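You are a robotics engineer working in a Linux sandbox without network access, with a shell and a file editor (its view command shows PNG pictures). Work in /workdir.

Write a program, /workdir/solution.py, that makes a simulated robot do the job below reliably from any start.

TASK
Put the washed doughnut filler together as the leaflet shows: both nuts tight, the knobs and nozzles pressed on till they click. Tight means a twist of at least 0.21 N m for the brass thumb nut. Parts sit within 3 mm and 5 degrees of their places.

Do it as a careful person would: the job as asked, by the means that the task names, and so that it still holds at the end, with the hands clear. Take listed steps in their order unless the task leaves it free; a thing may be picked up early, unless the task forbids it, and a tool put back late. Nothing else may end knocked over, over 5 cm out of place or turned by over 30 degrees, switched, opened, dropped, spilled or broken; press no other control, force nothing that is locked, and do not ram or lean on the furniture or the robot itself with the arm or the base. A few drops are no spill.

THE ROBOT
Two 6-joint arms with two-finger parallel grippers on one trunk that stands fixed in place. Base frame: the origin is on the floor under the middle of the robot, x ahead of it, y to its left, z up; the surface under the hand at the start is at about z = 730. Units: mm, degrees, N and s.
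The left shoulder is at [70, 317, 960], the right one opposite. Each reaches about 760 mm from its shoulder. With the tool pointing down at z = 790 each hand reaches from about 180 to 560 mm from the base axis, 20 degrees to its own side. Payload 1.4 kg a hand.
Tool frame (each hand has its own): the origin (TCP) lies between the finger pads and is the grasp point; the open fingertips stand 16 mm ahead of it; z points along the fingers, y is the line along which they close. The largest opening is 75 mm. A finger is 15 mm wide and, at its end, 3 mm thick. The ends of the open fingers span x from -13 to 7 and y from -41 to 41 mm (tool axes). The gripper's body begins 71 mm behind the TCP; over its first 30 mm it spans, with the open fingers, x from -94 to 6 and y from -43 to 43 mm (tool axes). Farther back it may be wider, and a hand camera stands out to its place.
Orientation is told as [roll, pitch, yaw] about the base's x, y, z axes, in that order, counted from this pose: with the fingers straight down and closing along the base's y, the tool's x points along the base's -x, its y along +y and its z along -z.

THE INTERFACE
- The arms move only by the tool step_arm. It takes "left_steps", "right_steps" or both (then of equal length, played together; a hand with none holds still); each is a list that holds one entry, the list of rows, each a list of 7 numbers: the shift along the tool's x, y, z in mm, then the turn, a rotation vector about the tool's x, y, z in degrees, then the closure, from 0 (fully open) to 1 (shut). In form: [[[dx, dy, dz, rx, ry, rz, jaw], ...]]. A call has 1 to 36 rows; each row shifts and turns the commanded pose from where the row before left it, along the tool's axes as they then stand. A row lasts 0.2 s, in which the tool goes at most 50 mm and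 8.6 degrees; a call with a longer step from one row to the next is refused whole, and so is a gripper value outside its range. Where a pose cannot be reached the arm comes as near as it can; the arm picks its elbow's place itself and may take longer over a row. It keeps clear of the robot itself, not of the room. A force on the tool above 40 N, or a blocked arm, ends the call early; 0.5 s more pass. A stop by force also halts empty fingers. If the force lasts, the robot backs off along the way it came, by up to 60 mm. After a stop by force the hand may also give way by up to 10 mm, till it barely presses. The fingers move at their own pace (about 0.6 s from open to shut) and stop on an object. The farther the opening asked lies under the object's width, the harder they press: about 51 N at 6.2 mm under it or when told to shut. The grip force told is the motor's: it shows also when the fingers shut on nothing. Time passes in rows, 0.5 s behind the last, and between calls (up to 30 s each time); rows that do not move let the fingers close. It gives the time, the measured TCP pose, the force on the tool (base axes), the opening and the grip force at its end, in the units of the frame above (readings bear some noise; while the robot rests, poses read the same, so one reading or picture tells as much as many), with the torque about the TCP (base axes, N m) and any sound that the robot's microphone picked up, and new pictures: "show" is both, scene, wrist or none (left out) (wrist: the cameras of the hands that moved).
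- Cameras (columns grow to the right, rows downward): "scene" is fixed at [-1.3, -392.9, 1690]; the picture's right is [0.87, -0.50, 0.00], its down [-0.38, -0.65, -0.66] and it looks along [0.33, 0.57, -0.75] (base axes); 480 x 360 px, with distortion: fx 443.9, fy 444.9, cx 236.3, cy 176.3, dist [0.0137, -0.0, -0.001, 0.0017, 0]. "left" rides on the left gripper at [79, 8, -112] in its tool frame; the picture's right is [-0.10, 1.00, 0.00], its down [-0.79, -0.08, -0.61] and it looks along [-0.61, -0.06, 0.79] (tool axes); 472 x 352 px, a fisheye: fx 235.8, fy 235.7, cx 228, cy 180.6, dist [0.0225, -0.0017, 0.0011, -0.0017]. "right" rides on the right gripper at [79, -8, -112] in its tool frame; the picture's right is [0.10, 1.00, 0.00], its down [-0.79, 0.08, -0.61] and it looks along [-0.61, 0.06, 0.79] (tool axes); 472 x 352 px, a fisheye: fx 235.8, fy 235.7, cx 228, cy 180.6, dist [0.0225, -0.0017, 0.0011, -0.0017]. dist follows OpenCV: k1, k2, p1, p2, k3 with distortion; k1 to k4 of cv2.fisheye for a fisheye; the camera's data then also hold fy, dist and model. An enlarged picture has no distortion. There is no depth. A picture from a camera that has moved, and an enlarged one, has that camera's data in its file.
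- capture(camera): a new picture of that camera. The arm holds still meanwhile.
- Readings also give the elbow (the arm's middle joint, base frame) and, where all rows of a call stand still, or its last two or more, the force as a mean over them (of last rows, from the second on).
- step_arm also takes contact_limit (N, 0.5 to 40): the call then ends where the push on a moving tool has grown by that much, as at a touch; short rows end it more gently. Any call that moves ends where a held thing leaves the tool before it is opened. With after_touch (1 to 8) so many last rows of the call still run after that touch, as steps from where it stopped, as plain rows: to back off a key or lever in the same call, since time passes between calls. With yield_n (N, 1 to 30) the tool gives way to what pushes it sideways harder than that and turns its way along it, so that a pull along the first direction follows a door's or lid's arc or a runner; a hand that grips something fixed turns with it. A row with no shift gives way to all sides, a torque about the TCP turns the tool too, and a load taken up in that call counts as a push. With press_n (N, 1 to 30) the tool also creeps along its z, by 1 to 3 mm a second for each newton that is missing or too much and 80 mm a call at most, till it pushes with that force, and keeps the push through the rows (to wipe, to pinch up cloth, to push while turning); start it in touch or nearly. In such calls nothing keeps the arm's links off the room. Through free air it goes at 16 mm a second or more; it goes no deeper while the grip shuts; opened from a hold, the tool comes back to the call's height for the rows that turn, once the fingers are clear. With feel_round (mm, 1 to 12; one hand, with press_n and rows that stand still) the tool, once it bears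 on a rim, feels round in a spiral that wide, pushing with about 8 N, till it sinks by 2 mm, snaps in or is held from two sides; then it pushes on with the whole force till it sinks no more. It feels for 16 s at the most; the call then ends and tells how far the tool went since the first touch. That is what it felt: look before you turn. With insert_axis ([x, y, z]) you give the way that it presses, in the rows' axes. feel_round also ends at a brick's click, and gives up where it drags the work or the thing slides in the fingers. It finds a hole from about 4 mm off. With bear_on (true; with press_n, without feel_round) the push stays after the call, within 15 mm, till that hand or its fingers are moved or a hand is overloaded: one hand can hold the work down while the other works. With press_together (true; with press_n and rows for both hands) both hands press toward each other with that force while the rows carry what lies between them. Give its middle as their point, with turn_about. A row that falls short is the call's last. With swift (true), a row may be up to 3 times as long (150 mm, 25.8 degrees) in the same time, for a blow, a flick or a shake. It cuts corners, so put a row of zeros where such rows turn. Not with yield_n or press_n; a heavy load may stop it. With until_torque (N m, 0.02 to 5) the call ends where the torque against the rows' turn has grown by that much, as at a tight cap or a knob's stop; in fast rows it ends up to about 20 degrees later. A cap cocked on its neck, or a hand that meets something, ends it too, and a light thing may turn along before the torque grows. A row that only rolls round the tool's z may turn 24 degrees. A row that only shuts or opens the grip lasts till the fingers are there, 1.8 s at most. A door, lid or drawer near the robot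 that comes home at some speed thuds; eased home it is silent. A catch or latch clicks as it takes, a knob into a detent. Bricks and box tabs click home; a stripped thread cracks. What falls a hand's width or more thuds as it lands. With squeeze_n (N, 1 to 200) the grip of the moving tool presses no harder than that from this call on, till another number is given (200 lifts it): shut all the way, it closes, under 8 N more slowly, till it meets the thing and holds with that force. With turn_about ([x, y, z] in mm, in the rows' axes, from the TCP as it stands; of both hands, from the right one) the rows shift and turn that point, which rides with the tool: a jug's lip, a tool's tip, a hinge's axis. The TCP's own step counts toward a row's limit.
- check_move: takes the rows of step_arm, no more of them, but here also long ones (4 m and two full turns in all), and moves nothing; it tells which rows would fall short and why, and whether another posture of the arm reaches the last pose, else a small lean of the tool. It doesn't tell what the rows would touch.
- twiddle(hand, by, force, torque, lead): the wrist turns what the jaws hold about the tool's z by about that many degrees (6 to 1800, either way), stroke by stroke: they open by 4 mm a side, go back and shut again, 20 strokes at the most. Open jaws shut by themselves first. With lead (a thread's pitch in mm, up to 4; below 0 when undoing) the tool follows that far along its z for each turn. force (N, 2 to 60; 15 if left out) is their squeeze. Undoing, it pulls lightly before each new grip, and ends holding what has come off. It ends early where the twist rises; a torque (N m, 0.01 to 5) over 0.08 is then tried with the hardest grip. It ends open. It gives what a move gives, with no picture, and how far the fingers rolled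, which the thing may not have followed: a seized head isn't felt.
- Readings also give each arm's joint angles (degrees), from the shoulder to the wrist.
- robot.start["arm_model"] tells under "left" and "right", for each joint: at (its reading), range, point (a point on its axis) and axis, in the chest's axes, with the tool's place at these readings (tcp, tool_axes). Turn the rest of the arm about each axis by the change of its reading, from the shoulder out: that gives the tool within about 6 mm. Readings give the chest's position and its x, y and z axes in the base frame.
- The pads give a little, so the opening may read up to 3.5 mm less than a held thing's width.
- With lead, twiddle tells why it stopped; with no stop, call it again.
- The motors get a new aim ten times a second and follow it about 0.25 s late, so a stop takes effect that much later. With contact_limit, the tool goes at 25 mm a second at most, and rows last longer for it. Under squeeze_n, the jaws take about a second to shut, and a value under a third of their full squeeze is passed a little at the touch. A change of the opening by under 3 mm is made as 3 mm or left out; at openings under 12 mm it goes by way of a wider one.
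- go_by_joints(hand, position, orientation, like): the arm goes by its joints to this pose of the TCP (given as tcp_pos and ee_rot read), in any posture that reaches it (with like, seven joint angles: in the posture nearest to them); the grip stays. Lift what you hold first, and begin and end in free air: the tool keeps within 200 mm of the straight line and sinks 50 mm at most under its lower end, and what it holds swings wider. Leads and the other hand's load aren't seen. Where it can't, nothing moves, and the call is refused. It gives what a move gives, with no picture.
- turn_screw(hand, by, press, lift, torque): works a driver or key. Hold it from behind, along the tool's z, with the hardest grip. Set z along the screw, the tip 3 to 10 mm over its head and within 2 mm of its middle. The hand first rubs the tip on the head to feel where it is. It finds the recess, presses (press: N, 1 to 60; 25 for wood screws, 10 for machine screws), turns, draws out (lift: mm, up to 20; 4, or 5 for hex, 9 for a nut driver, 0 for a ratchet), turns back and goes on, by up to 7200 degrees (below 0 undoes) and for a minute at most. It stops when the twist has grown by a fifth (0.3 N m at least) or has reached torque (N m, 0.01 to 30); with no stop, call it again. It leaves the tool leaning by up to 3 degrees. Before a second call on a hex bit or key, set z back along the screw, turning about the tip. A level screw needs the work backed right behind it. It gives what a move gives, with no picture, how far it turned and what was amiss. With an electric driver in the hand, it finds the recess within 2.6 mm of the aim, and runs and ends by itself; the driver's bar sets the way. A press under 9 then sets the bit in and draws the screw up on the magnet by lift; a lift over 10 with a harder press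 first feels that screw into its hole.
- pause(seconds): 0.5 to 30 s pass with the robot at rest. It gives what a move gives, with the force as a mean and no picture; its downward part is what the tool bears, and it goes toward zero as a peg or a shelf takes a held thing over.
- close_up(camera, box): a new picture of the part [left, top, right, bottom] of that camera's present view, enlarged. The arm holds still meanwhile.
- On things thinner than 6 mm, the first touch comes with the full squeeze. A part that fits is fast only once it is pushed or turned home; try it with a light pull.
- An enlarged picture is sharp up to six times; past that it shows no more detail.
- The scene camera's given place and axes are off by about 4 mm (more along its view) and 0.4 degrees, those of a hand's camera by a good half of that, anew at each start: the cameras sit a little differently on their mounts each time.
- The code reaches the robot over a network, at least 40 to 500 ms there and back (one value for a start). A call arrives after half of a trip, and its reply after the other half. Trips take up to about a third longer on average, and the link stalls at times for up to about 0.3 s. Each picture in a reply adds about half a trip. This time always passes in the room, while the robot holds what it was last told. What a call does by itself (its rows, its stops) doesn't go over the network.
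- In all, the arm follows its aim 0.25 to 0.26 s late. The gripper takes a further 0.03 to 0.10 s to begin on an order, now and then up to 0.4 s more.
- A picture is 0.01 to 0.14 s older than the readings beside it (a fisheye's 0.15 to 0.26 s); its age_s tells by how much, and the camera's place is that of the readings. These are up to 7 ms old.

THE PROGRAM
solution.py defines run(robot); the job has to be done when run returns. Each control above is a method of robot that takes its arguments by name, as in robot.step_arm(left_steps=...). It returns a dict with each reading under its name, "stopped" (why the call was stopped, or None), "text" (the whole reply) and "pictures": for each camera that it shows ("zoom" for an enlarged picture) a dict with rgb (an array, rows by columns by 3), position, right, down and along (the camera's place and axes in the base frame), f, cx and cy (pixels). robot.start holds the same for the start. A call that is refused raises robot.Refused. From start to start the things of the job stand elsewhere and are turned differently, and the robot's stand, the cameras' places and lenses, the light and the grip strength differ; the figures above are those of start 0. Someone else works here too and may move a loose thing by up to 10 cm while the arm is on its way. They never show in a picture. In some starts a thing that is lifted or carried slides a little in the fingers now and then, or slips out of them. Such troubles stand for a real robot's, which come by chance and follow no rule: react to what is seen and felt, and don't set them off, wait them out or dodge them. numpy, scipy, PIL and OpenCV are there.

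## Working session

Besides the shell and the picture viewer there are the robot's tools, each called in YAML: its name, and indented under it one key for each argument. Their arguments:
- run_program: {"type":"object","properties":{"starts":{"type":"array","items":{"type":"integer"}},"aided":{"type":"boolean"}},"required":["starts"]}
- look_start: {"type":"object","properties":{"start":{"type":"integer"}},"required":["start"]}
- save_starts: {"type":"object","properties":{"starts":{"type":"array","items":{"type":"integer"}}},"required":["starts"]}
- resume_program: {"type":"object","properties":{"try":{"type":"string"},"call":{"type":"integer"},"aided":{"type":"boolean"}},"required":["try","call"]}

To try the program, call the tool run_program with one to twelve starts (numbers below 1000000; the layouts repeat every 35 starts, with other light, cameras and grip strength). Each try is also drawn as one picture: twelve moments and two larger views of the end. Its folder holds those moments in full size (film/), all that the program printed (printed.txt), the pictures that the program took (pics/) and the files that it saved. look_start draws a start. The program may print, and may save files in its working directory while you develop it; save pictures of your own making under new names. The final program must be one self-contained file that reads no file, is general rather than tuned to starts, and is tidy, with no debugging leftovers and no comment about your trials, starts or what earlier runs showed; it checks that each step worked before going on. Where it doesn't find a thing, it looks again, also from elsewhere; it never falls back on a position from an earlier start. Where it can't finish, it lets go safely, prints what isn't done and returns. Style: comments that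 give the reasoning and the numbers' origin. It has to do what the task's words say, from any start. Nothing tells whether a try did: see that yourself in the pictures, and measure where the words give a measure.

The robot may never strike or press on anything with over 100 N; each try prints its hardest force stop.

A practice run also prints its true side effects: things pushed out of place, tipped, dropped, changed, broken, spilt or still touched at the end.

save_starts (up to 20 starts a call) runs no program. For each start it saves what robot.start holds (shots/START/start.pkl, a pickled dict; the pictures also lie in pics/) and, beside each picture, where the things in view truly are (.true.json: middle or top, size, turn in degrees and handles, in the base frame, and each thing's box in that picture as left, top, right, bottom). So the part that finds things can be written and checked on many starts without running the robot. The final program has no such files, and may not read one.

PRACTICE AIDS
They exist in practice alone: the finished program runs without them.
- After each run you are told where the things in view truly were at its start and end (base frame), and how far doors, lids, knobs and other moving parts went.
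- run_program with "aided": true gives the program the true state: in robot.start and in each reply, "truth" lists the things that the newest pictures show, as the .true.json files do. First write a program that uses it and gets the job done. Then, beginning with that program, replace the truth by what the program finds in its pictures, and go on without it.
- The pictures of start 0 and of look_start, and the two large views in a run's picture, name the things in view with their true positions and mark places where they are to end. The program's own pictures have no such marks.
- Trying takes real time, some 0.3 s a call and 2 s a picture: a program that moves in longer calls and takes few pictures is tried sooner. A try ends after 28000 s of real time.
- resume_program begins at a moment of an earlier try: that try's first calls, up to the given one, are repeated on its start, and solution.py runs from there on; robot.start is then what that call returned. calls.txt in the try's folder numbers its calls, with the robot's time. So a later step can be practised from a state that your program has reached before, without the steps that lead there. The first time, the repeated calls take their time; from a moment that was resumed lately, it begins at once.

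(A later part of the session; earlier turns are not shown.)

```bash
cd /workdir && wc -l src/*.py && cat src/k_job.py
```

```text
    91 src/a_math.py
   149 src/b_shape.py
   189 src/c_parts.py
   142 src/d_view.py
   173 src/e_scene.py
   394 src/f_arm.py
   218 src/g_search.py
    65 src/h_grasp.py
   270 src/i_bench.py
   239 src/j_hands.py
   388 src/k_job.py
  2318 total
# ---------------------------------------------------------------------------------------------
# The job
# ---------------------------------------------------------------------------------------------
PITCH = 1.25          # of the studs' M8 thread
NUT_START = 150.8     # a nut's middle where its thread meets the stud's
NUT_TIGHT = 143.0     # and where it stands on the plate


def leaflet_seats():
    """The leaflet's steps, in its order. Heights are those of the parts' middles."""
    def row(kind, ys, z, *numbers):
        return [Seat(kind, shift((0, y, z)), *numbers) for y in ys]
    # The fingers do not fit into a valve seat, so a ball is let go at its mouth. A nozzle holds
    # on by itself 5 mm before its click, which is as near as the hand may come to the plate.
    return (row(BALL, ROW, 56, 34, 0, 29) + row(BARREL, ROW, 97, 8, 5) + row(PLATE, [0], 129, 29, 6)
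            + row(NUT, STUDS, NUT_START, 8, 3) + row(PISTON, ROW, 130.3, 64, 10) + row(BAR, [0], 172.2, 24, 6)
            + row(KNOB, ROW, 191, 11.5, 2)
            + [Seat(NOZZLE, shift((-71.5, y, 50.6)) @ turn(Y, -90), 16.5, 6, 5) for y in ROW])


class Job(Hands):
    def __init__(self, robot):
        super().__init__(robot)
        self.seats = leaflet_seats()
        self.nuts = [seat for seat in self.seats if seat.kind is NUT]

    def prepare(self, whim):
        """Find the filler, its trays and its parts. A part that is missed is looked for again in its turn."""
        self.left.relax()
        self.right.relax()
        if self.leaflet not in self.scene.things:
            self.find_fixtures()
            for reach in 280, 130:    # the watcher's place is told from the filler and the trays round it
                self.look(self.watcher, apply(self.body.pose, reach * circle(8) + 50 * Z))
        for _ in range(2):
            if any(self.lost(kind) for kind in KINDS):
                self.find_parts(KINDS)

    # ----- Choosing what to take, and how
    def loose(self, kind):
        placed = [seat.part for seat in self.seats]
        return [part for part in self.parts if part.kind is kind and part in self.scene.things and part not in placed]

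    def resting_places(self, part, shunned=None):
        """The empty holders, and the clearest spots of the bench with each way the part can lie."""
        kind, to_body = part.kind, inverse(self.body.pose)
        solids = self.scene.solids([part]) + STAND.solids
        raised = [solid for solid in solids if place_of(solid[0])[2] > BENCH]
        rests = []    # pose, depth and cost
        if kind in (NOZZLE, PISTON) and not shunned:
            rests = [(pose, 14 * (kind is PISTON), 0) for pose in self.holders(kind)]
        places = apply(self.body.pose, lattice(range(-130, 260, 15), range(-420, 440, 15), [0]))
        if shunned:
            places = places[norm(places - place_of(shunned.pose)) > 190]
        room = gap(raised, places + 10 * Z, 150) - np.abs(norm((places - self.left.shoulder)[:, :2]) - 340) / 3
        for i in peaks(room + 30, places, 4, 100):
            for rest in kind.rests if kind.is_round else kind.rests[:1]:
                lies = kind.is_round and abs(rest[2, 2]) < 0.5    # and so it may roll
                for yaw in range(0, 360, 30) if lies else [0] if kind.is_round else range(0, 180, 30):
                    pose = shift(places[i] + kind.height(rest) * Z) @ turn(Z, yaw) @ rest
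                    if gap(raised, apply(pose, kind.shape.hull)).min() > 12:
                        rests.append((pose, 0, 1 + 2 * lies))
        return [Seat(kind, shift(place_of(local)), depth, 3 * (depth > 0), 0, shift(-place_of(local)) @ local, cost)
                for local, depth, cost in ((to_body @ pose, depth, cost) for pose, depth, cost in rests)]

    def taking(self, arm, part, pose=None, without=(), limit=np.inf):
        """What it costs to take a part with each of its grasps that costs under a limit, and the tool poses."""
        grasps = grasps_of(part.kind)
        extra, solids = np.array([grasp.cost for grasp in grasps]), self.scene.solids([part, *without])
        costs, tools = efforts(arm, part.kind, grasps, part.pose if pose is None else pose, part.kind.lift, solids, extra < limit)
        return costs + extra, tools

    def plan(self, parts, seat, whim, shunned=None):
        """The cheapest first move of one of these parts to the seat: (arm, part, grasp, tool, where to).

        Without a seat, the part is to be put down away from the shunned one. A whim adds chance
        to the costs, so that a step that went wrong is tried another way.
        """
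        grasps, plans = grasps_of(parts[0].kind), [(np.inf,)]
        extra = np.array([grasp.cost for grasp in grasps])
        seating = self.seat_efforts(self.left, parts[0], seat, grasps)[0] if seat else 0
        # The usual ways are tried first: (arm, by way of a resting place, dearest grasp, good enough).
        for arm, staged, limit, enough in ((self.left, False, 3, 8), (self.left, True, 3, 14), (self.left, False, 99, 14),
                                           (self.left, True, 99, 20), (self.right, True, 99, np.inf)):
            for part in parts if seat or staged else []:
                taking, tools = self.taking(arm, part, limit=limit)
                taking += whim * (self.chance.random(len(grasps)) + self.chance.random())
                taking -= 20 * bool(seat and self.is_in(part, seat))    # it only needs pressing home
                for place in self.resting_places(part, shunned) if staged and np.isfinite(taking).any() else [seat]:
                    first, then = taking + seating, 0
                    if place is not seat:
                        first = taking + self.seat_efforts(arm, part, place, grasps, np.isfinite(taking))[0]
                        wanted = np.isfinite(seating) & (extra < 3) & (first.min() + 2 + place.cost < min(plans)[0])
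                        then = 2 + place.cost + (extra + self.seat_efforts(self.left, part, place, grasps, wanted)[0] + seating).min()
                    best = first.argmin()
                    plans.append((first[best] + then, len(plans), arm, part, grasps[best], tools[best], place))
            cost, *plan = min(plans)
            if cost < enough + 2 * whim:
                note("plan", plan[1].side, staged, cost, plan[2], plan[3].pose, self.above(plan[5], 0))
                return plan[1:]

    def find_again(self, parts, holes=()):
        """Look afresh for parts that have gone astray: near where they were last, then all over the bench."""
        for part, middle in [(part, place_of(part.pose)) for part in parts if part.parent]:
            if part not in self.scene.things:
                self.views = []
                self.find_parts([part.kind], middle, 140, holes)
        if any(part not in self.scene.things for part in parts):
            self.find_parts({part.kind for part in parts}, holes=holes)

    def take(self, arm, part, grasp, tool, seat=None):
        """Grip a part and lift it, unless it is in its seat already."""
        is_in = seat and self.is_in(part, seat)
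        self.pick(arm, part, grasp, tool, SUNK if is_in else part.lie)
        if not is_in:    # less high under an overhang
            shares = np.linspace(0.2, 1, 5)
            lifted = shift(np.outer(shares, part.kind.lift)) @ arm.hand.pose
            room = arm.gaps(np.nan_to_num(arm.readings_for(lifted)), arm.opening, self.scene.solids([part]), True)
            arm.glide(lifted[np.argmax(room.min(1).clip(max=4) + shares)])

    def transfer(self, parts, seat, whim, shunned=None):
        """Bring one of these parts to a seat, or else aside, whatever has to be done first. Gives the part."""
        for _ in range(8):
            plan = self.plan(parts, seat, whim, shunned)
            if not plan:
                self.make_room(parts, whim, shunned)
                continue
            arm, part, grasp, tool, place = plan
            self.take(arm, part, grasp, tool, seat)
            self.put(arm, place)
            if place is not seat:
                self.look_over(part, LEVEL)
            if place is seat or not seat:
                return part
        raise Mishap(f"no {parts[0].kind.name} comes to lie as needed")

    # ----- Parts that the hand cannot get at
    def make_room(self, parts, whim, shunned):
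        """Put aside one loose part that is in the way of these. If none is, push one of them into the open."""
        options = []
        for part in parts:
            others = [other for kind in KINDS for other in self.loose(kind) if other not in (part, shunned)]
            others = sorted((other for other in others if norm(place_of(other.pose) - place_of(part.pose)) < 260),
                            key=lambda other: -norm(place_of(other.pose) - place_of(part.pose)))
            least = self.taking(self.left, part, without=others)[0].min()
            for other in others if np.isfinite(least) else []:   # leave as many as may stay
                rest = [one for one in others if one is not other]
                if self.taking(self.left, part, without=rest)[0].min() < least + 3:
                    others = rest
            if others and np.isfinite(least):
                options.append((len(others), len(options), others[-1], part))
        note("room", [(option[0], option[2]) for option in options])
        if options:
            self.transfer([min(options)[2]], None, whim, min(options)[3])
        else:
            self.sweep(parts[self.chance.integers(len(parts))])

    def plan_push(self, part, poker=None, grasps=POKES):
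        """The shortest push with a poker or the fingertips that brings a part into the open.

        Gives its way, each grasp's cost and the tool poses, or None.
        """
        kind, solids, middle = poker.kind if poker else TIPS, self.scene.solids([part, poker]), place_of(part.pose)
        raised = [solid for solid in solids if place_of(solid[0])[2] > BENCH]
        hull, plans, pokes = apply(part.pose, part.shape.hull), [(np.inf,)], {}
        for far in 30, 55, 80, 105, 130:
            for i, way in enumerate(circle(24)):
                track = np.linspace(0, far, far // 8)[:, None, None] * way
                # The poker stands 5 mm behind the part, with its foot 4 mm over the part's.
                behind = hull[np.abs((hull - middle) @ np.cross(Z, way)) < kind.size[0] / 2 + 8]
                start = middle - (((middle - behind) @ way).max() + 5 + kind.size[0] / 2) * way
                start += (4 + kind.size[2] / 2 - part.kind.height(part.pose)) * Z
                starts = shift(start + np.outer((0, 3, -3, 6, -6), np.cross(Z, way)))    # off centre, along a wall
                rooms = [gap(raised, apply(start, kind.shape.hull) + track[:6], 4).min() for start in starts]
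                room, start = max(rooms), starts[np.argmax(rooms)]
                if room > 0.5 and (gap(raised, hull + track) > gap(raised, hull, 3) - 1).all():
                    if i not in pokes:
                        pokes[i] = efforts(self.left, kind, grasps, start, 40 * way, solids,
                                           pushed=part.shape.solids_at(part.pose))
                    if np.isfinite(pokes[i][0].min()):
                        then = self.taking(self.left, part, shift(far * way) @ part.pose, [poker], 3)[0].min()
                        plans.append((then + pokes[i][0].min() + far / 25 + 4 - room, len(plans), way, *pokes[i]))
            if min(plans)[0] < 6 + far / 15:
                break
        note("push", kind.name, min(plans)[0], far, min(plans)[2:3])
        return min(plans)[2:] if np.isfinite(min(plans)[0]) else None

    def take_poker(self, part):
        """Take a piston as a longer finger, held so that it can push this part."""
        arm, grasps = self.left, grasps_of(PISTON)
        options = [(*self.taking(arm, poker), poker) for poker in self.loose(PISTON) if poker is not part]
        if options:
            costs, tools, poker = min(options, key=lambda option: option[0].min())
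            push = self.plan_push(part, poker, grasps)
            if push and np.isfinite((costs + push[1]).min()):
                best = (costs + push[1]).argmin()
                self.take(arm, poker, grasps[best], tools[best])

    def sweep(self, part):
        """Push a part out of a nook with the fingertips or, where the hand has no room, with a piston."""
        arm = self.left
        for _ in range(6):
            push = None if arm.load else self.plan_push(part)
            if not push and not arm.load:
                self.take_poker(part)
            if arm.load:
                push = self.plan_push(part, arm.load, [arm.load.grasp])
            if not push:
                self.scene.lose(part)    # another look may tell otherwise
                raise Mishap(f"the {part.kind.name} lies where it cannot be got at")
            way, tool = push[0], push[2][push[1].argmin()]
            up = 25 * (Z if arm.load else -tool[:3, 2])
            if not arm.load:
                arm.grip(0, 20)
            arm.travel(shift(up) @ tool)
            self.look(arm)
            arm.settle(tool, 1.5)
            # Round on round, the part would slip aside on a longer push. Going slowly lets no ball run on.
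            arm.glide(shift(35 * way) @ tool, 2)
            arm.glide(shift(28 * way + up) @ tool)
            self.scene.set_down(part, shift(30 * way) @ part.pose, LEVEL)
            self.scene.lose(part)
            self.find_again([part])
            if part not in self.scene.things or self.taking(arm, part, without=[arm.load], limit=3)[0].min() < 8:
                break
        self.clear_hand(arm)

    # ----- One step of the leaflet
    def fill(self, seat, whim):
        """One part of one step of the leaflet."""
        astray = [part for part in self.parts if part not in self.scene.things and (part.parent or part.kind is seat.kind)]
        self.find_again(astray, [self.above(seat, 0)] if seat.force else [])
        if not self.loose(seat.kind):
            raise Mishap(f"no {seat.kind.name} is to be seen")
        there = [part for part in self.loose(seat.kind) if self.is_in(part, seat)]
        if there and seat.kind in (BALL, NOZZLE):    # left by an earlier try; these are not gripped again
            part = there[0]
            self.go_to_see((place_of(part.pose) + 8 * Z + 3 * circle(5), Z))
        else:
            part = self.transfer(there or self.loose(seat.kind), seat, whim)
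        if part.kind is NOZZLE and seat.needs_click:
            self.confirm(self.left, part, SUNK)
            note("half on", self.offset(part, seat), self.skew(part, seat))
            if not self.is_in(part, seat):
                raise Mishap("the nozzle is not on its spigot")
            self.prod(self.left, part, seat)
            if not seat.needs_click:
                self.scene.set_down(part, self.above(seat, 0), SUNK)
        self.check(seat, part)

    def check(self, seat, part):
        """Look at a part that has just been put in its seat, and take it as done if it sits well."""
        arm, scene = self.left, self.scene
        if part.kind is BALL:   # it shows only as a red spot at the bottom of its seat
            self.look(arm)
            top = place_of(part.pose) + 8 * Z + 3 * circle(8)
            redness = self.picture(arm, top).tint(top, RED).mean()
            note("ball", redness)
            if redness < 0.3:
                scene.lose(part)
                raise Mishap("the ball is not in its seat")
        else:
            if part.kind is BARREL:
                self.tell_ends(part, SUNK)
            else:
                self.confirm(arm, part, SUNK)
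            note("placed", self.offset(part, seat), self.skew(part, seat))
            *off, height = self.offset(part, seat)
            # One look is good to 3 mm; a part that has missed its seat stands 8 mm high or more.
            if norm(off) > 4.5 or height > 5.5 or self.skew(part, seat) > 5:
                raise Mishap(f"the {part.kind.name} does not sit right")
            if seat.needs_click:
                raise Mishap(f"the {part.kind.name} has not clicked")
        scene.set_down(part, self.above(seat, 0), (0.4, 0.4, 0.4, 0.3, 0.3, 0.3))
        seat.part = part

    def clear_hand(self, arm, seat=None, whim=0):
        """Put down what the hand holds, drawing it out first if it is partly in the seat."""
        part = arm.load
        if part and seat and norm(self.offset(part, seat)[:2]) < 15:
            heights = np.maximum(np.add((16, 11, 6), seat.depth), self.offset(part, seat)[2])
            arm.glide(arm.first_free(np.array([self.aim(arm, self.above(seat, height)) for height in heights])))
        if part:
            part.grasp = Grasp(inverse(part.local), part.grasp.width, part.grasp.opening)
            places = self.resting_places(part)
            for short in 0, 3, 7, 15:    # fingers that reach lower than the part have to let it go from above
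                for place in places:
                    place.short, place.force = short, place.force * (not short)
                costs = [place.cost + self.seat_efforts(arm, part, place, [part.grasp])[0][0] for place in places]
                if np.isfinite(min(costs)):
                    break
            self.put(arm, places[np.argmin(costs + whim * self.chance.random(len(costs)))])

    # ----- The nuts
    def over_nut(self, seat, rolls, heights):
        """Tool poses in line with a nut's stud, rolled clockwise. The pads then span the nut's rim."""
        mouth = self.mouth(seat)
        facing = np.degrees(np.arctan2(*(place_of(mouth) - self.left.shoulder)[1::-1])) - turn_of(mouth)[2]
        return mouth @ shift(np.multiply.outer(np.add(heights, 12), Z)) @ turn(Z, facing - rolls) @ DOWN @ shift(2 * X)

    def half_turns(self, seat, most, twist=None):
        """Turn a nut down by half turns: lightly, or with the hardest grip till it takes a twist."""
        arm, nut, rolls = self.left, seat.part, np.linspace(-90, 90, 19)
        arm.grip(42)
        arm.travel(self.over_nut(seat, -90, self.offset(nut, seat)[2] + 25))
        self.look(arm)
        self.look(arm, apply(nut.pose, nut.shape.hull))
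        try:
            for count in range(most):
                height = self.offset(nut, seat)[2]
                if count:
                    arm.follow(arm.readings_for(self.over_nut(seat, rolls[::-1], height)), 100, swift=True)
                arm.settle(self.over_nut(seat, -90, height), 1.3, 2)
                arm.grip(0, 200 if twist else 12)
                if not 23 < arm.opening < 31:
                    raise Mishap("the fingers missed the nut")
                lowest = NUT_TIGHT - NUT_START
                aims = arm.readings_for(self.over_nut(seat, rolls, np.maximum(height - (rolls + 90) / 360 * PITCH, lowest)))
                aims += arm.sag() + arm.give(-1.5 * Z, place_of(nut.pose))    # a light push starts the thread
                if not twist:
                    arm.steer(aims, 100, swift=True, until_torque=0.25)
                elif self.twist(aims, twist):
                    return
                self.scene.set_down(nut, self.above(seat, max(height - PITCH / 2, lowest)), (0.3, 0.3, 0.1, 0.3, 0.3, 0))
                arm.grip(42)
            if twist:
                raise Mishap("the nut does not get tight")
        finally:
            arm.back_off(42)

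    def twist(self, aims, wanted):
        """Roll the gripped nut through these aims in small steps, till it takes the wanted twist."""
        arm, at, felt = self.left, 0.0, 0.0
        while at < len(aims) - 1:
            at = min(at + (1.2 if felt < 0.15 else 0.6), len(aims) - 1)    # 12 or 6 degrees
            arm.steer([np.array([np.interp(at, range(len(aims)), angles) for angles in aims.T])], 20)
            # The last joint's spring tells the twist, less 0.9 degrees of friction; so does its motor.
            felt = (STIFFNESS[5] * (arm.joints[5] - arm.aims[5] - 0.9) + arm.reply["left_wrist_torque"][2]) / 2
            note("twist", at, felt, arm.aims[5] - arm.joints[5], arm.reply["left_wrist_torque"][2], arm.opening)
            if felt > wanted:
                return True

    def steps(self):
        """The steps of the job in order, as (what it is, its seat, what to call with a whim)."""
        yield "find the parts", None, self.prepare
        for seat in self.seats:
            yield f"put on a {seat.kind.name}", seat, functools.partial(self.fill, seat)
            if seat is self.nuts[-1]:
                # One nut alone would lever the plate up, so both are first run down to 1 mm over it.
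                for nut in self.nuts:
                    yield "run a nut down", nut, lambda whim, nut=nut: self.half_turns(nut, round(
                        (self.offset(nut.part, nut)[2] + NUT_START - NUT_TIGHT - 1) / (PITCH / 2)))
                # 0.21 N m are asked; the grip turns over the nut's corners at about 0.5.
                for nut, twist in zip(self.nuts + self.nuts[:1], (0.2, 0.36, 0.36)):
                    yield "tighten a nut", nut, lambda whim, nut=nut, twist=twist: self.half_turns(nut, 14, twist)

    def persist(self, seat, action, tries=8):
        """Do a step, and again another way as long as it goes wrong."""
        for count in range(tries):
            try:
                for arm in self.left, self.right:
                    arm.margin = np.interp(count, (1, 4), (0.8, -0.7))    # as nothing else helps, let it graze
                    self.clear_hand(arm, seat, count)
                return action(2.0 * min(count, 4))
            except Mishap as mishap:
                note("MISHAP", mishap)
                if count == tries - 1:
                    raise

    def withdraw(self):
        """Put down whatever is held, and take the hands out of the way."""
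        for arm in self.left, self.right:
            with contextlib.suppress(Mishap):
                self.persist(None, lambda whim: arm.park(), 3)


def run(robot):
    job = Job(robot)
    steps = list(job.steps())
    try:
        while steps:
            job.persist(*steps[0][1:])
            steps.pop(0)
        print("The filler is put together.")
    except Mishap as mishap:
        print(f"Stopped because {mishap}. Not done: " + "; ".join(step[0] for step in steps))
    finally:
        job.withdraw()
```

```bash
cd /workdir && cat src/j_hands.py
```

```text
# ---------------------------------------------------------------------------------------------
# Taking parts and putting them in their places
# ---------------------------------------------------------------------------------------------
IN_HAND = (2, 0.3, 2, 0.5, 3, 0.5)   # between the pads a part may slide and pitch, but little else


class Seat:
    """A place for a part, in the body's frame, with z as the way out.

    The part goes in by `depth`, is slid on with up to `force`, and is let go `short` of its place.
    A resting place is a seat without any of these, where the part may lie any way up.
    """

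    def __init__(self, kind, local, depth=0.0, force=0.0, short=0.0, attitude=np.eye(4), cost=0):
        self.kind, self.local, self.attitude, self.cost = kind, local, attitude, cost
        self.depth, self.force, self.short = depth, force, short
        self.part, self.needs_click = None, kind in (KNOB, NOZZLE)


class Hands(Bench):
    def mouth(self, seat):
        return self.body.pose @ seat.local

    def above(self, seat, height, off=(0, 0)):
        """The pose of a part at a height over its seat."""
        return self.mouth(seat) @ shift((*off, height)) @ seat.attitude

    def offset(self, part, seat):
        """Where a part is, counted from its seat."""
        return place_of(inverse(self.mouth(seat)) @ part.pose)

    def skew(self, part, seat):
        goal = self.above(seat, 0)
        return norm(turn_of(inverse(self.spun_like(part, goal)) @ part.pose))

    def is_in(self, part, seat):
        """Whether a part has gone into its seat, if not all the way."""
        *off, height = self.offset(part, seat)
        return seat.depth and norm(off) < 4.5 and height < seat.depth - 3 and self.skew(part, seat) < 8

    @staticmethod
    def spun_like(part, goal):
        """Of all poses that look like the goal, the one that the part comes to by the least turn."""
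        pose = part.pose
        if part.kind is BALL:
            wanted = pose.copy()
        elif part.kind.is_round:
            wanted = swing(pose[:3, 2], goal[:3, 2]) @ pose
        else:
            wanted = min(goal @ part.kind.spins, key=lambda spun: norm(turn_of(inverse(spun) @ pose)))
        wanted[:3, 3] = place_of(goal)
        return wanted

    def aim(self, arm, goal):
        """The tool pose that brings the held part to a pose."""
        return self.spun_like(arm.load, goal) @ inverse(arm.load.local)

    def release_height(self, arm, seat):
        """A ball that has slid up between the pads is let go that much higher, or the fingers would jam."""
        slid = place_of(arm.load.pose) - place_of(arm.hand.pose @ inverse(arm.load.grasp.pose))
        return seat.short + max(slid[2], 0) * (seat.kind is BALL and seat.depth > 0)

    def seat_efforts(self, arm, part, seat, grasps, wanted=True):
        # Between the spigots and the robot's own stand, the hand has to make do with less room.
        ahead, back_off = (7, 25) if seat.kind is NOZZLE and seat.depth else (12, BACK_OFF)
        way_out, solids = (seat.depth - seat.short + ahead) * self.mouth(seat)[:3, 2], self.scene.solids([part])
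        return efforts(arm, part.kind, grasps, self.above(seat, seat.short), way_out, solids, wanted, back_off)

    def pick(self, arm, part, grasp, tool, doubt):
        """Go to a part, see just where it is, and grip it."""
        arm.grip(grasp.opening)
        skin, eye = apply(part.pose, part.shape.skin), place_of(tool @ shift(-BACK_OFF * Z) @ arm.camera.local)
        hidden = doubt is not SUNK and in_sight(self.scene.solids([part]), skin, eye).mean() < 0.4
        if hidden or doubt is not SUNK and angle(eye - place_of(part.pose), Z) > 55:
            self.look_over(part, doubt)
            doubt = SEATED    # known that well now
        arm.travel(tool @ shift(-BACK_OFF * Z))
        if hidden:
            self.look(arm)
        else:
            self.confirm(arm, part, doubt)
        spins = part.pose @ part.kind.spins @ grasp.pose
        planned = tool  # dev
        tool = spins[np.argmin(norm(turn_of(inverse(spins) @ tool)))]
        room = arm.gaps(arm.readings_for(tool), grasp.opening, self.scene.solids([part])).min()
        note("pick", part, tool, twist_between(planned, tool, place_of(tool)), room)
        if room < -1:
            raise Mishap(f"the {part.kind.name} lies otherwise than it seemed")
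        arm.settle(tool @ shift(-25 * Z), 3)
        try:
            arm.settle(tool, 1.3)
            arm.grip(0)
            note("gripped", arm.opening, grasp.width)
            if not -min(5, 0.6 * grasp.width) < arm.opening - grasp.width < 2.5:
                raise Mishap(f"the fingers missed the {part.kind.name}")
        except Mishap:
            arm.back_off(max(grasp.opening, arm.opening + 8))
            raise
        arm.load, part.grasp, part.gripped = part, grasp, arm.opening
        # The pads centre and square the part between them; along them it stays where it was.
        off = place_of(inverse(arm.hand.pose) @ part.pose) - place_of(inverse(grasp.pose))
        self.scene.reset(part, arm.hand, shift(off * [1, 0, 1]) @ inverse(grasp.pose), IN_HAND)

    def look_close(self, arm, seat, slide=4):
        """Enlarged looks at the held part and its seat. The part may have slid and pitched that far."""
        part = arm.load
        poses = np.array([part.pose, self.above(seat, seat.depth / 2)])
        points, steps = apply(poses, part.shape.hull).reshape(-1, 3), np.arange(-slide, slide + 0.1, 0.8)
        views = [self.look(arm, points, [part]), *self.side_views(part, points)]
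        return refit(self.scene, part, IN_HAND, views, lattice(steps, [0], steps), np.outer(range(-slide, slide + 1, 4), Y))

    def bring(self, arm, seat):
        """Carry the held part to just before its seat, and see how it lies in the fingers."""
        part = arm.load
        costs, tools = self.seat_efforts(arm, part, seat, [part.grasp])
        if not np.isfinite(costs[0]):
            raise Mishap(f"the {part.kind.name} cannot be brought there as it is held")
        ahead = np.outer(np.add((16, 13, 10, 7), seat.depth - seat.short), self.mouth(seat)[:3, 2])
        arm.travel(arm.first_free(shift(ahead) @ tools[0]))
        self.look(arm, without=[part])
        plain = PLAIN * part.kind.is_round    # the fingers hide most of a slab's edges
        if self.look_close(arm, seat, 12) < plain:
            self.look_close(arm, seat, 24)
        arm.glide(self.aim(arm, self.above(seat, seat.depth + 7)), 8)
        if self.look_close(arm, seat) < plain and seat.depth:
            raise Mishap(f"the {part.kind.name} is not held as it seemed")
        goal = self.aim(arm, self.above(seat, self.release_height(arm, seat)))
        room = arm.gaps(arm.readings_for(goal), arm.opening, self.scene.solids([part])).min()
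        note("inhand", twist_between(inverse(part.grasp.pose), part.local, place_of(part.local)), room)
        if room < -3:
            raise Mishap(f"the {part.kind.name} has slid too far in the fingers")

    def lean(self, arm, tool, force, point, pace):
        """Send the tool to a pose, and have it push on from there with a force at a point."""
        goal, onward = arm.readings_for(np.array([tool, shift(4 * unit(force)) @ tool]))
        arm.steer([goal + arm.sag() + (3 * (onward - goal)).clip(-FRICTION, FRICTION) + arm.give(force, point)], pace)

    def push(self, arm, seat, height, force, pace=4, off=(0, 0)):
        """Push the held part toward a height over its seat. Gives the height that it gets to."""
        inward = -self.mouth(seat)[:3, 2]
        tip = place_of(arm.load.pose) + seat.kind.size[2] / 2 * inward
        self.lean(arm, self.aim(arm, self.above(seat, height, off)), force * inward, tip, pace)
        return self.offset(arm.load, seat)[2]

    def enter(self, arm, seat):
        """Tap the held part lightly on its seat's mouth, at and round the aim, till it goes in."""
        top = seat.depth
        for count, off in enumerate([0 * X] * 2 + [*(1.3 * circle(4)), 0 * X, *(2.4 * circle(6))]):
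            if count in (2, 6):
                self.look_close(arm, seat)
            arm.settle(self.aim(arm, self.above(seat, top + 2.5, off[:2])), 0.8, 3)
            hover = self.offset(arm.load, seat)  # dev
            height = self.push(arm, seat, seat.depth - 4, 1.5, off=off[:2])
            if seat.depth - 3.5 <= height < seat.depth - 1:    # it may be in, and only rubbing
                height = self.push(arm, seat, seat.depth - 5, min(seat.force, 5), off=off[:2])
            note("tap", off, hover, self.offset(arm.load, seat), arm.reply["left_contact_force"])
            if height < seat.depth - 3.5:
                return
            top = max(seat.depth, height)
            arm.glide(self.aim(arm, self.above(seat, top + 6)))
        if seat.kind is KNOB and arm.load.has_fallen:    # its ends look much alike
            arm.load.local = arm.load.local @ turn(X, 180)
        raise Mishap(f"the {seat.kind.name} does not go in")

    def slide(self, arm, seat):
        """Push the held part on, harder whenever it stops, up to the seat's force."""
        force, height = 2, self.offset(arm.load, seat)[2]
        while True:
            before, height = height, self.push(arm, seat, max(height - 10, min(height, seat.short) - 1), force, 6)
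            note("slide", force, self.offset(arm.load, seat), self.skew(arm.load, seat), arm.reply["left_contact_force"])
            if before - height < 3 or height < -3:
                if force >= seat.force:
                    break
                force = min(force + 4, seat.force)
        if seat.kind is NUT and height < -6.5:    # only its boss takes the thread
            arm.load.local = arm.load.local @ shift(5 * Z) @ turn(X, 180)
            raise Mishap("the nut is upside down")
        # Any part is seen to in the next look, but a nozzle that is not on up to its catch would fall off.
        if seat.kind is NOZZLE and seat.depth:
            self.look_close(arm, seat)
            height = self.offset(arm.load, seat)[2]
            note("on", self.offset(arm.load, seat), self.skew(arm.load, seat))
        if height > seat.short + (2 if seat.kind is NOZZLE else 9):
            raise Mishap(f"the {seat.kind.name} sticks on its way in")

    def click(self, arm, seat, point):
        """Thrust at a part that the hand bears on, till it clicks. That takes some 15 N."""
        clicks = arm.clicks
        for force in 13, 17, 21:
            if arm.clicks == clicks:
                arm.thrust(-force * self.mouth(seat)[:3, 2], point)
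                note("thrust", force, arm.clicks - clicks, arm.hand.pose)
        seat.needs_click = arm.clicks == clicks

    def prod(self, arm, part, seat):
        """Click a nozzle home with the flat back of a finger, where a grip has no room to do it."""
        inward, pose = -self.mouth(seat)[:3, 2], self.above(seat, self.offset(part, seat)[2])
        costs, tools = efforts(arm, part.kind, PRODS, pose, -12 * inward, self.scene.solids([part]))
        if not np.isfinite(costs.min()):
            raise Mishap("there is no room to push the nozzle")
        tool, tip = tools[costs.argmin()], place_of(pose) - part.kind.size[2] / 2 * inward
        note("prod", costs, tool)
        if arm.gaps(arm.joints, 0, self.scene.solids()).min() < 3:    # the nozzle is still between the fingers
            self.go_to_see((apply(pose, part.shape.skin), Z), within=part, stay=False)
        arm.grip(0, 20)
        arm.travel(shift(-12 * inward) @ tool @ shift(-25 * Z))
        self.look(arm)
        arm.settle(shift(-6 * inward) @ tool, 2)
        try:
            self.lean(arm, tool, 3 * inward, tip, 6)
            touch = twist_between(tool, arm.hand.pose, tip)[:3]
            note("touch", touch)
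            if touch @ inward > 9:
                raise Mishap("the finger missed the nozzle")
            self.click(arm, seat, tip)
        finally:
            arm.glide(shift(-12 * inward) @ tool)
            arm.glide(shift(-12 * inward) @ tool @ shift(-25 * Z))

    def put(self, arm, seat):
        """Put the held part in a seat and let go of it."""
        part = arm.load
        if not self.is_in(part, seat):
            self.bring(arm, seat)
            if seat.force:
                self.enter(arm, seat)
        if seat.force:
            self.slide(arm, seat)
            if part.kind is KNOB and seat.needs_click:
                self.click(arm, seat, place_of(part.pose))
        else:
            arm.settle(self.aim(arm, self.above(seat, self.release_height(arm, seat) or 2.5)), 1.5)
            if not seat.short:   # till the bench takes its weight
                self.push(arm, seat, -0.5, part.kind.weight + 0.3)
        self.scene.set_down(part, self.above(seat, seat.short * bool(seat.force)), SUNK)
        arm.load, part.lie = None, LEVEL
        arm.back_off(part.grasp.opening)
```

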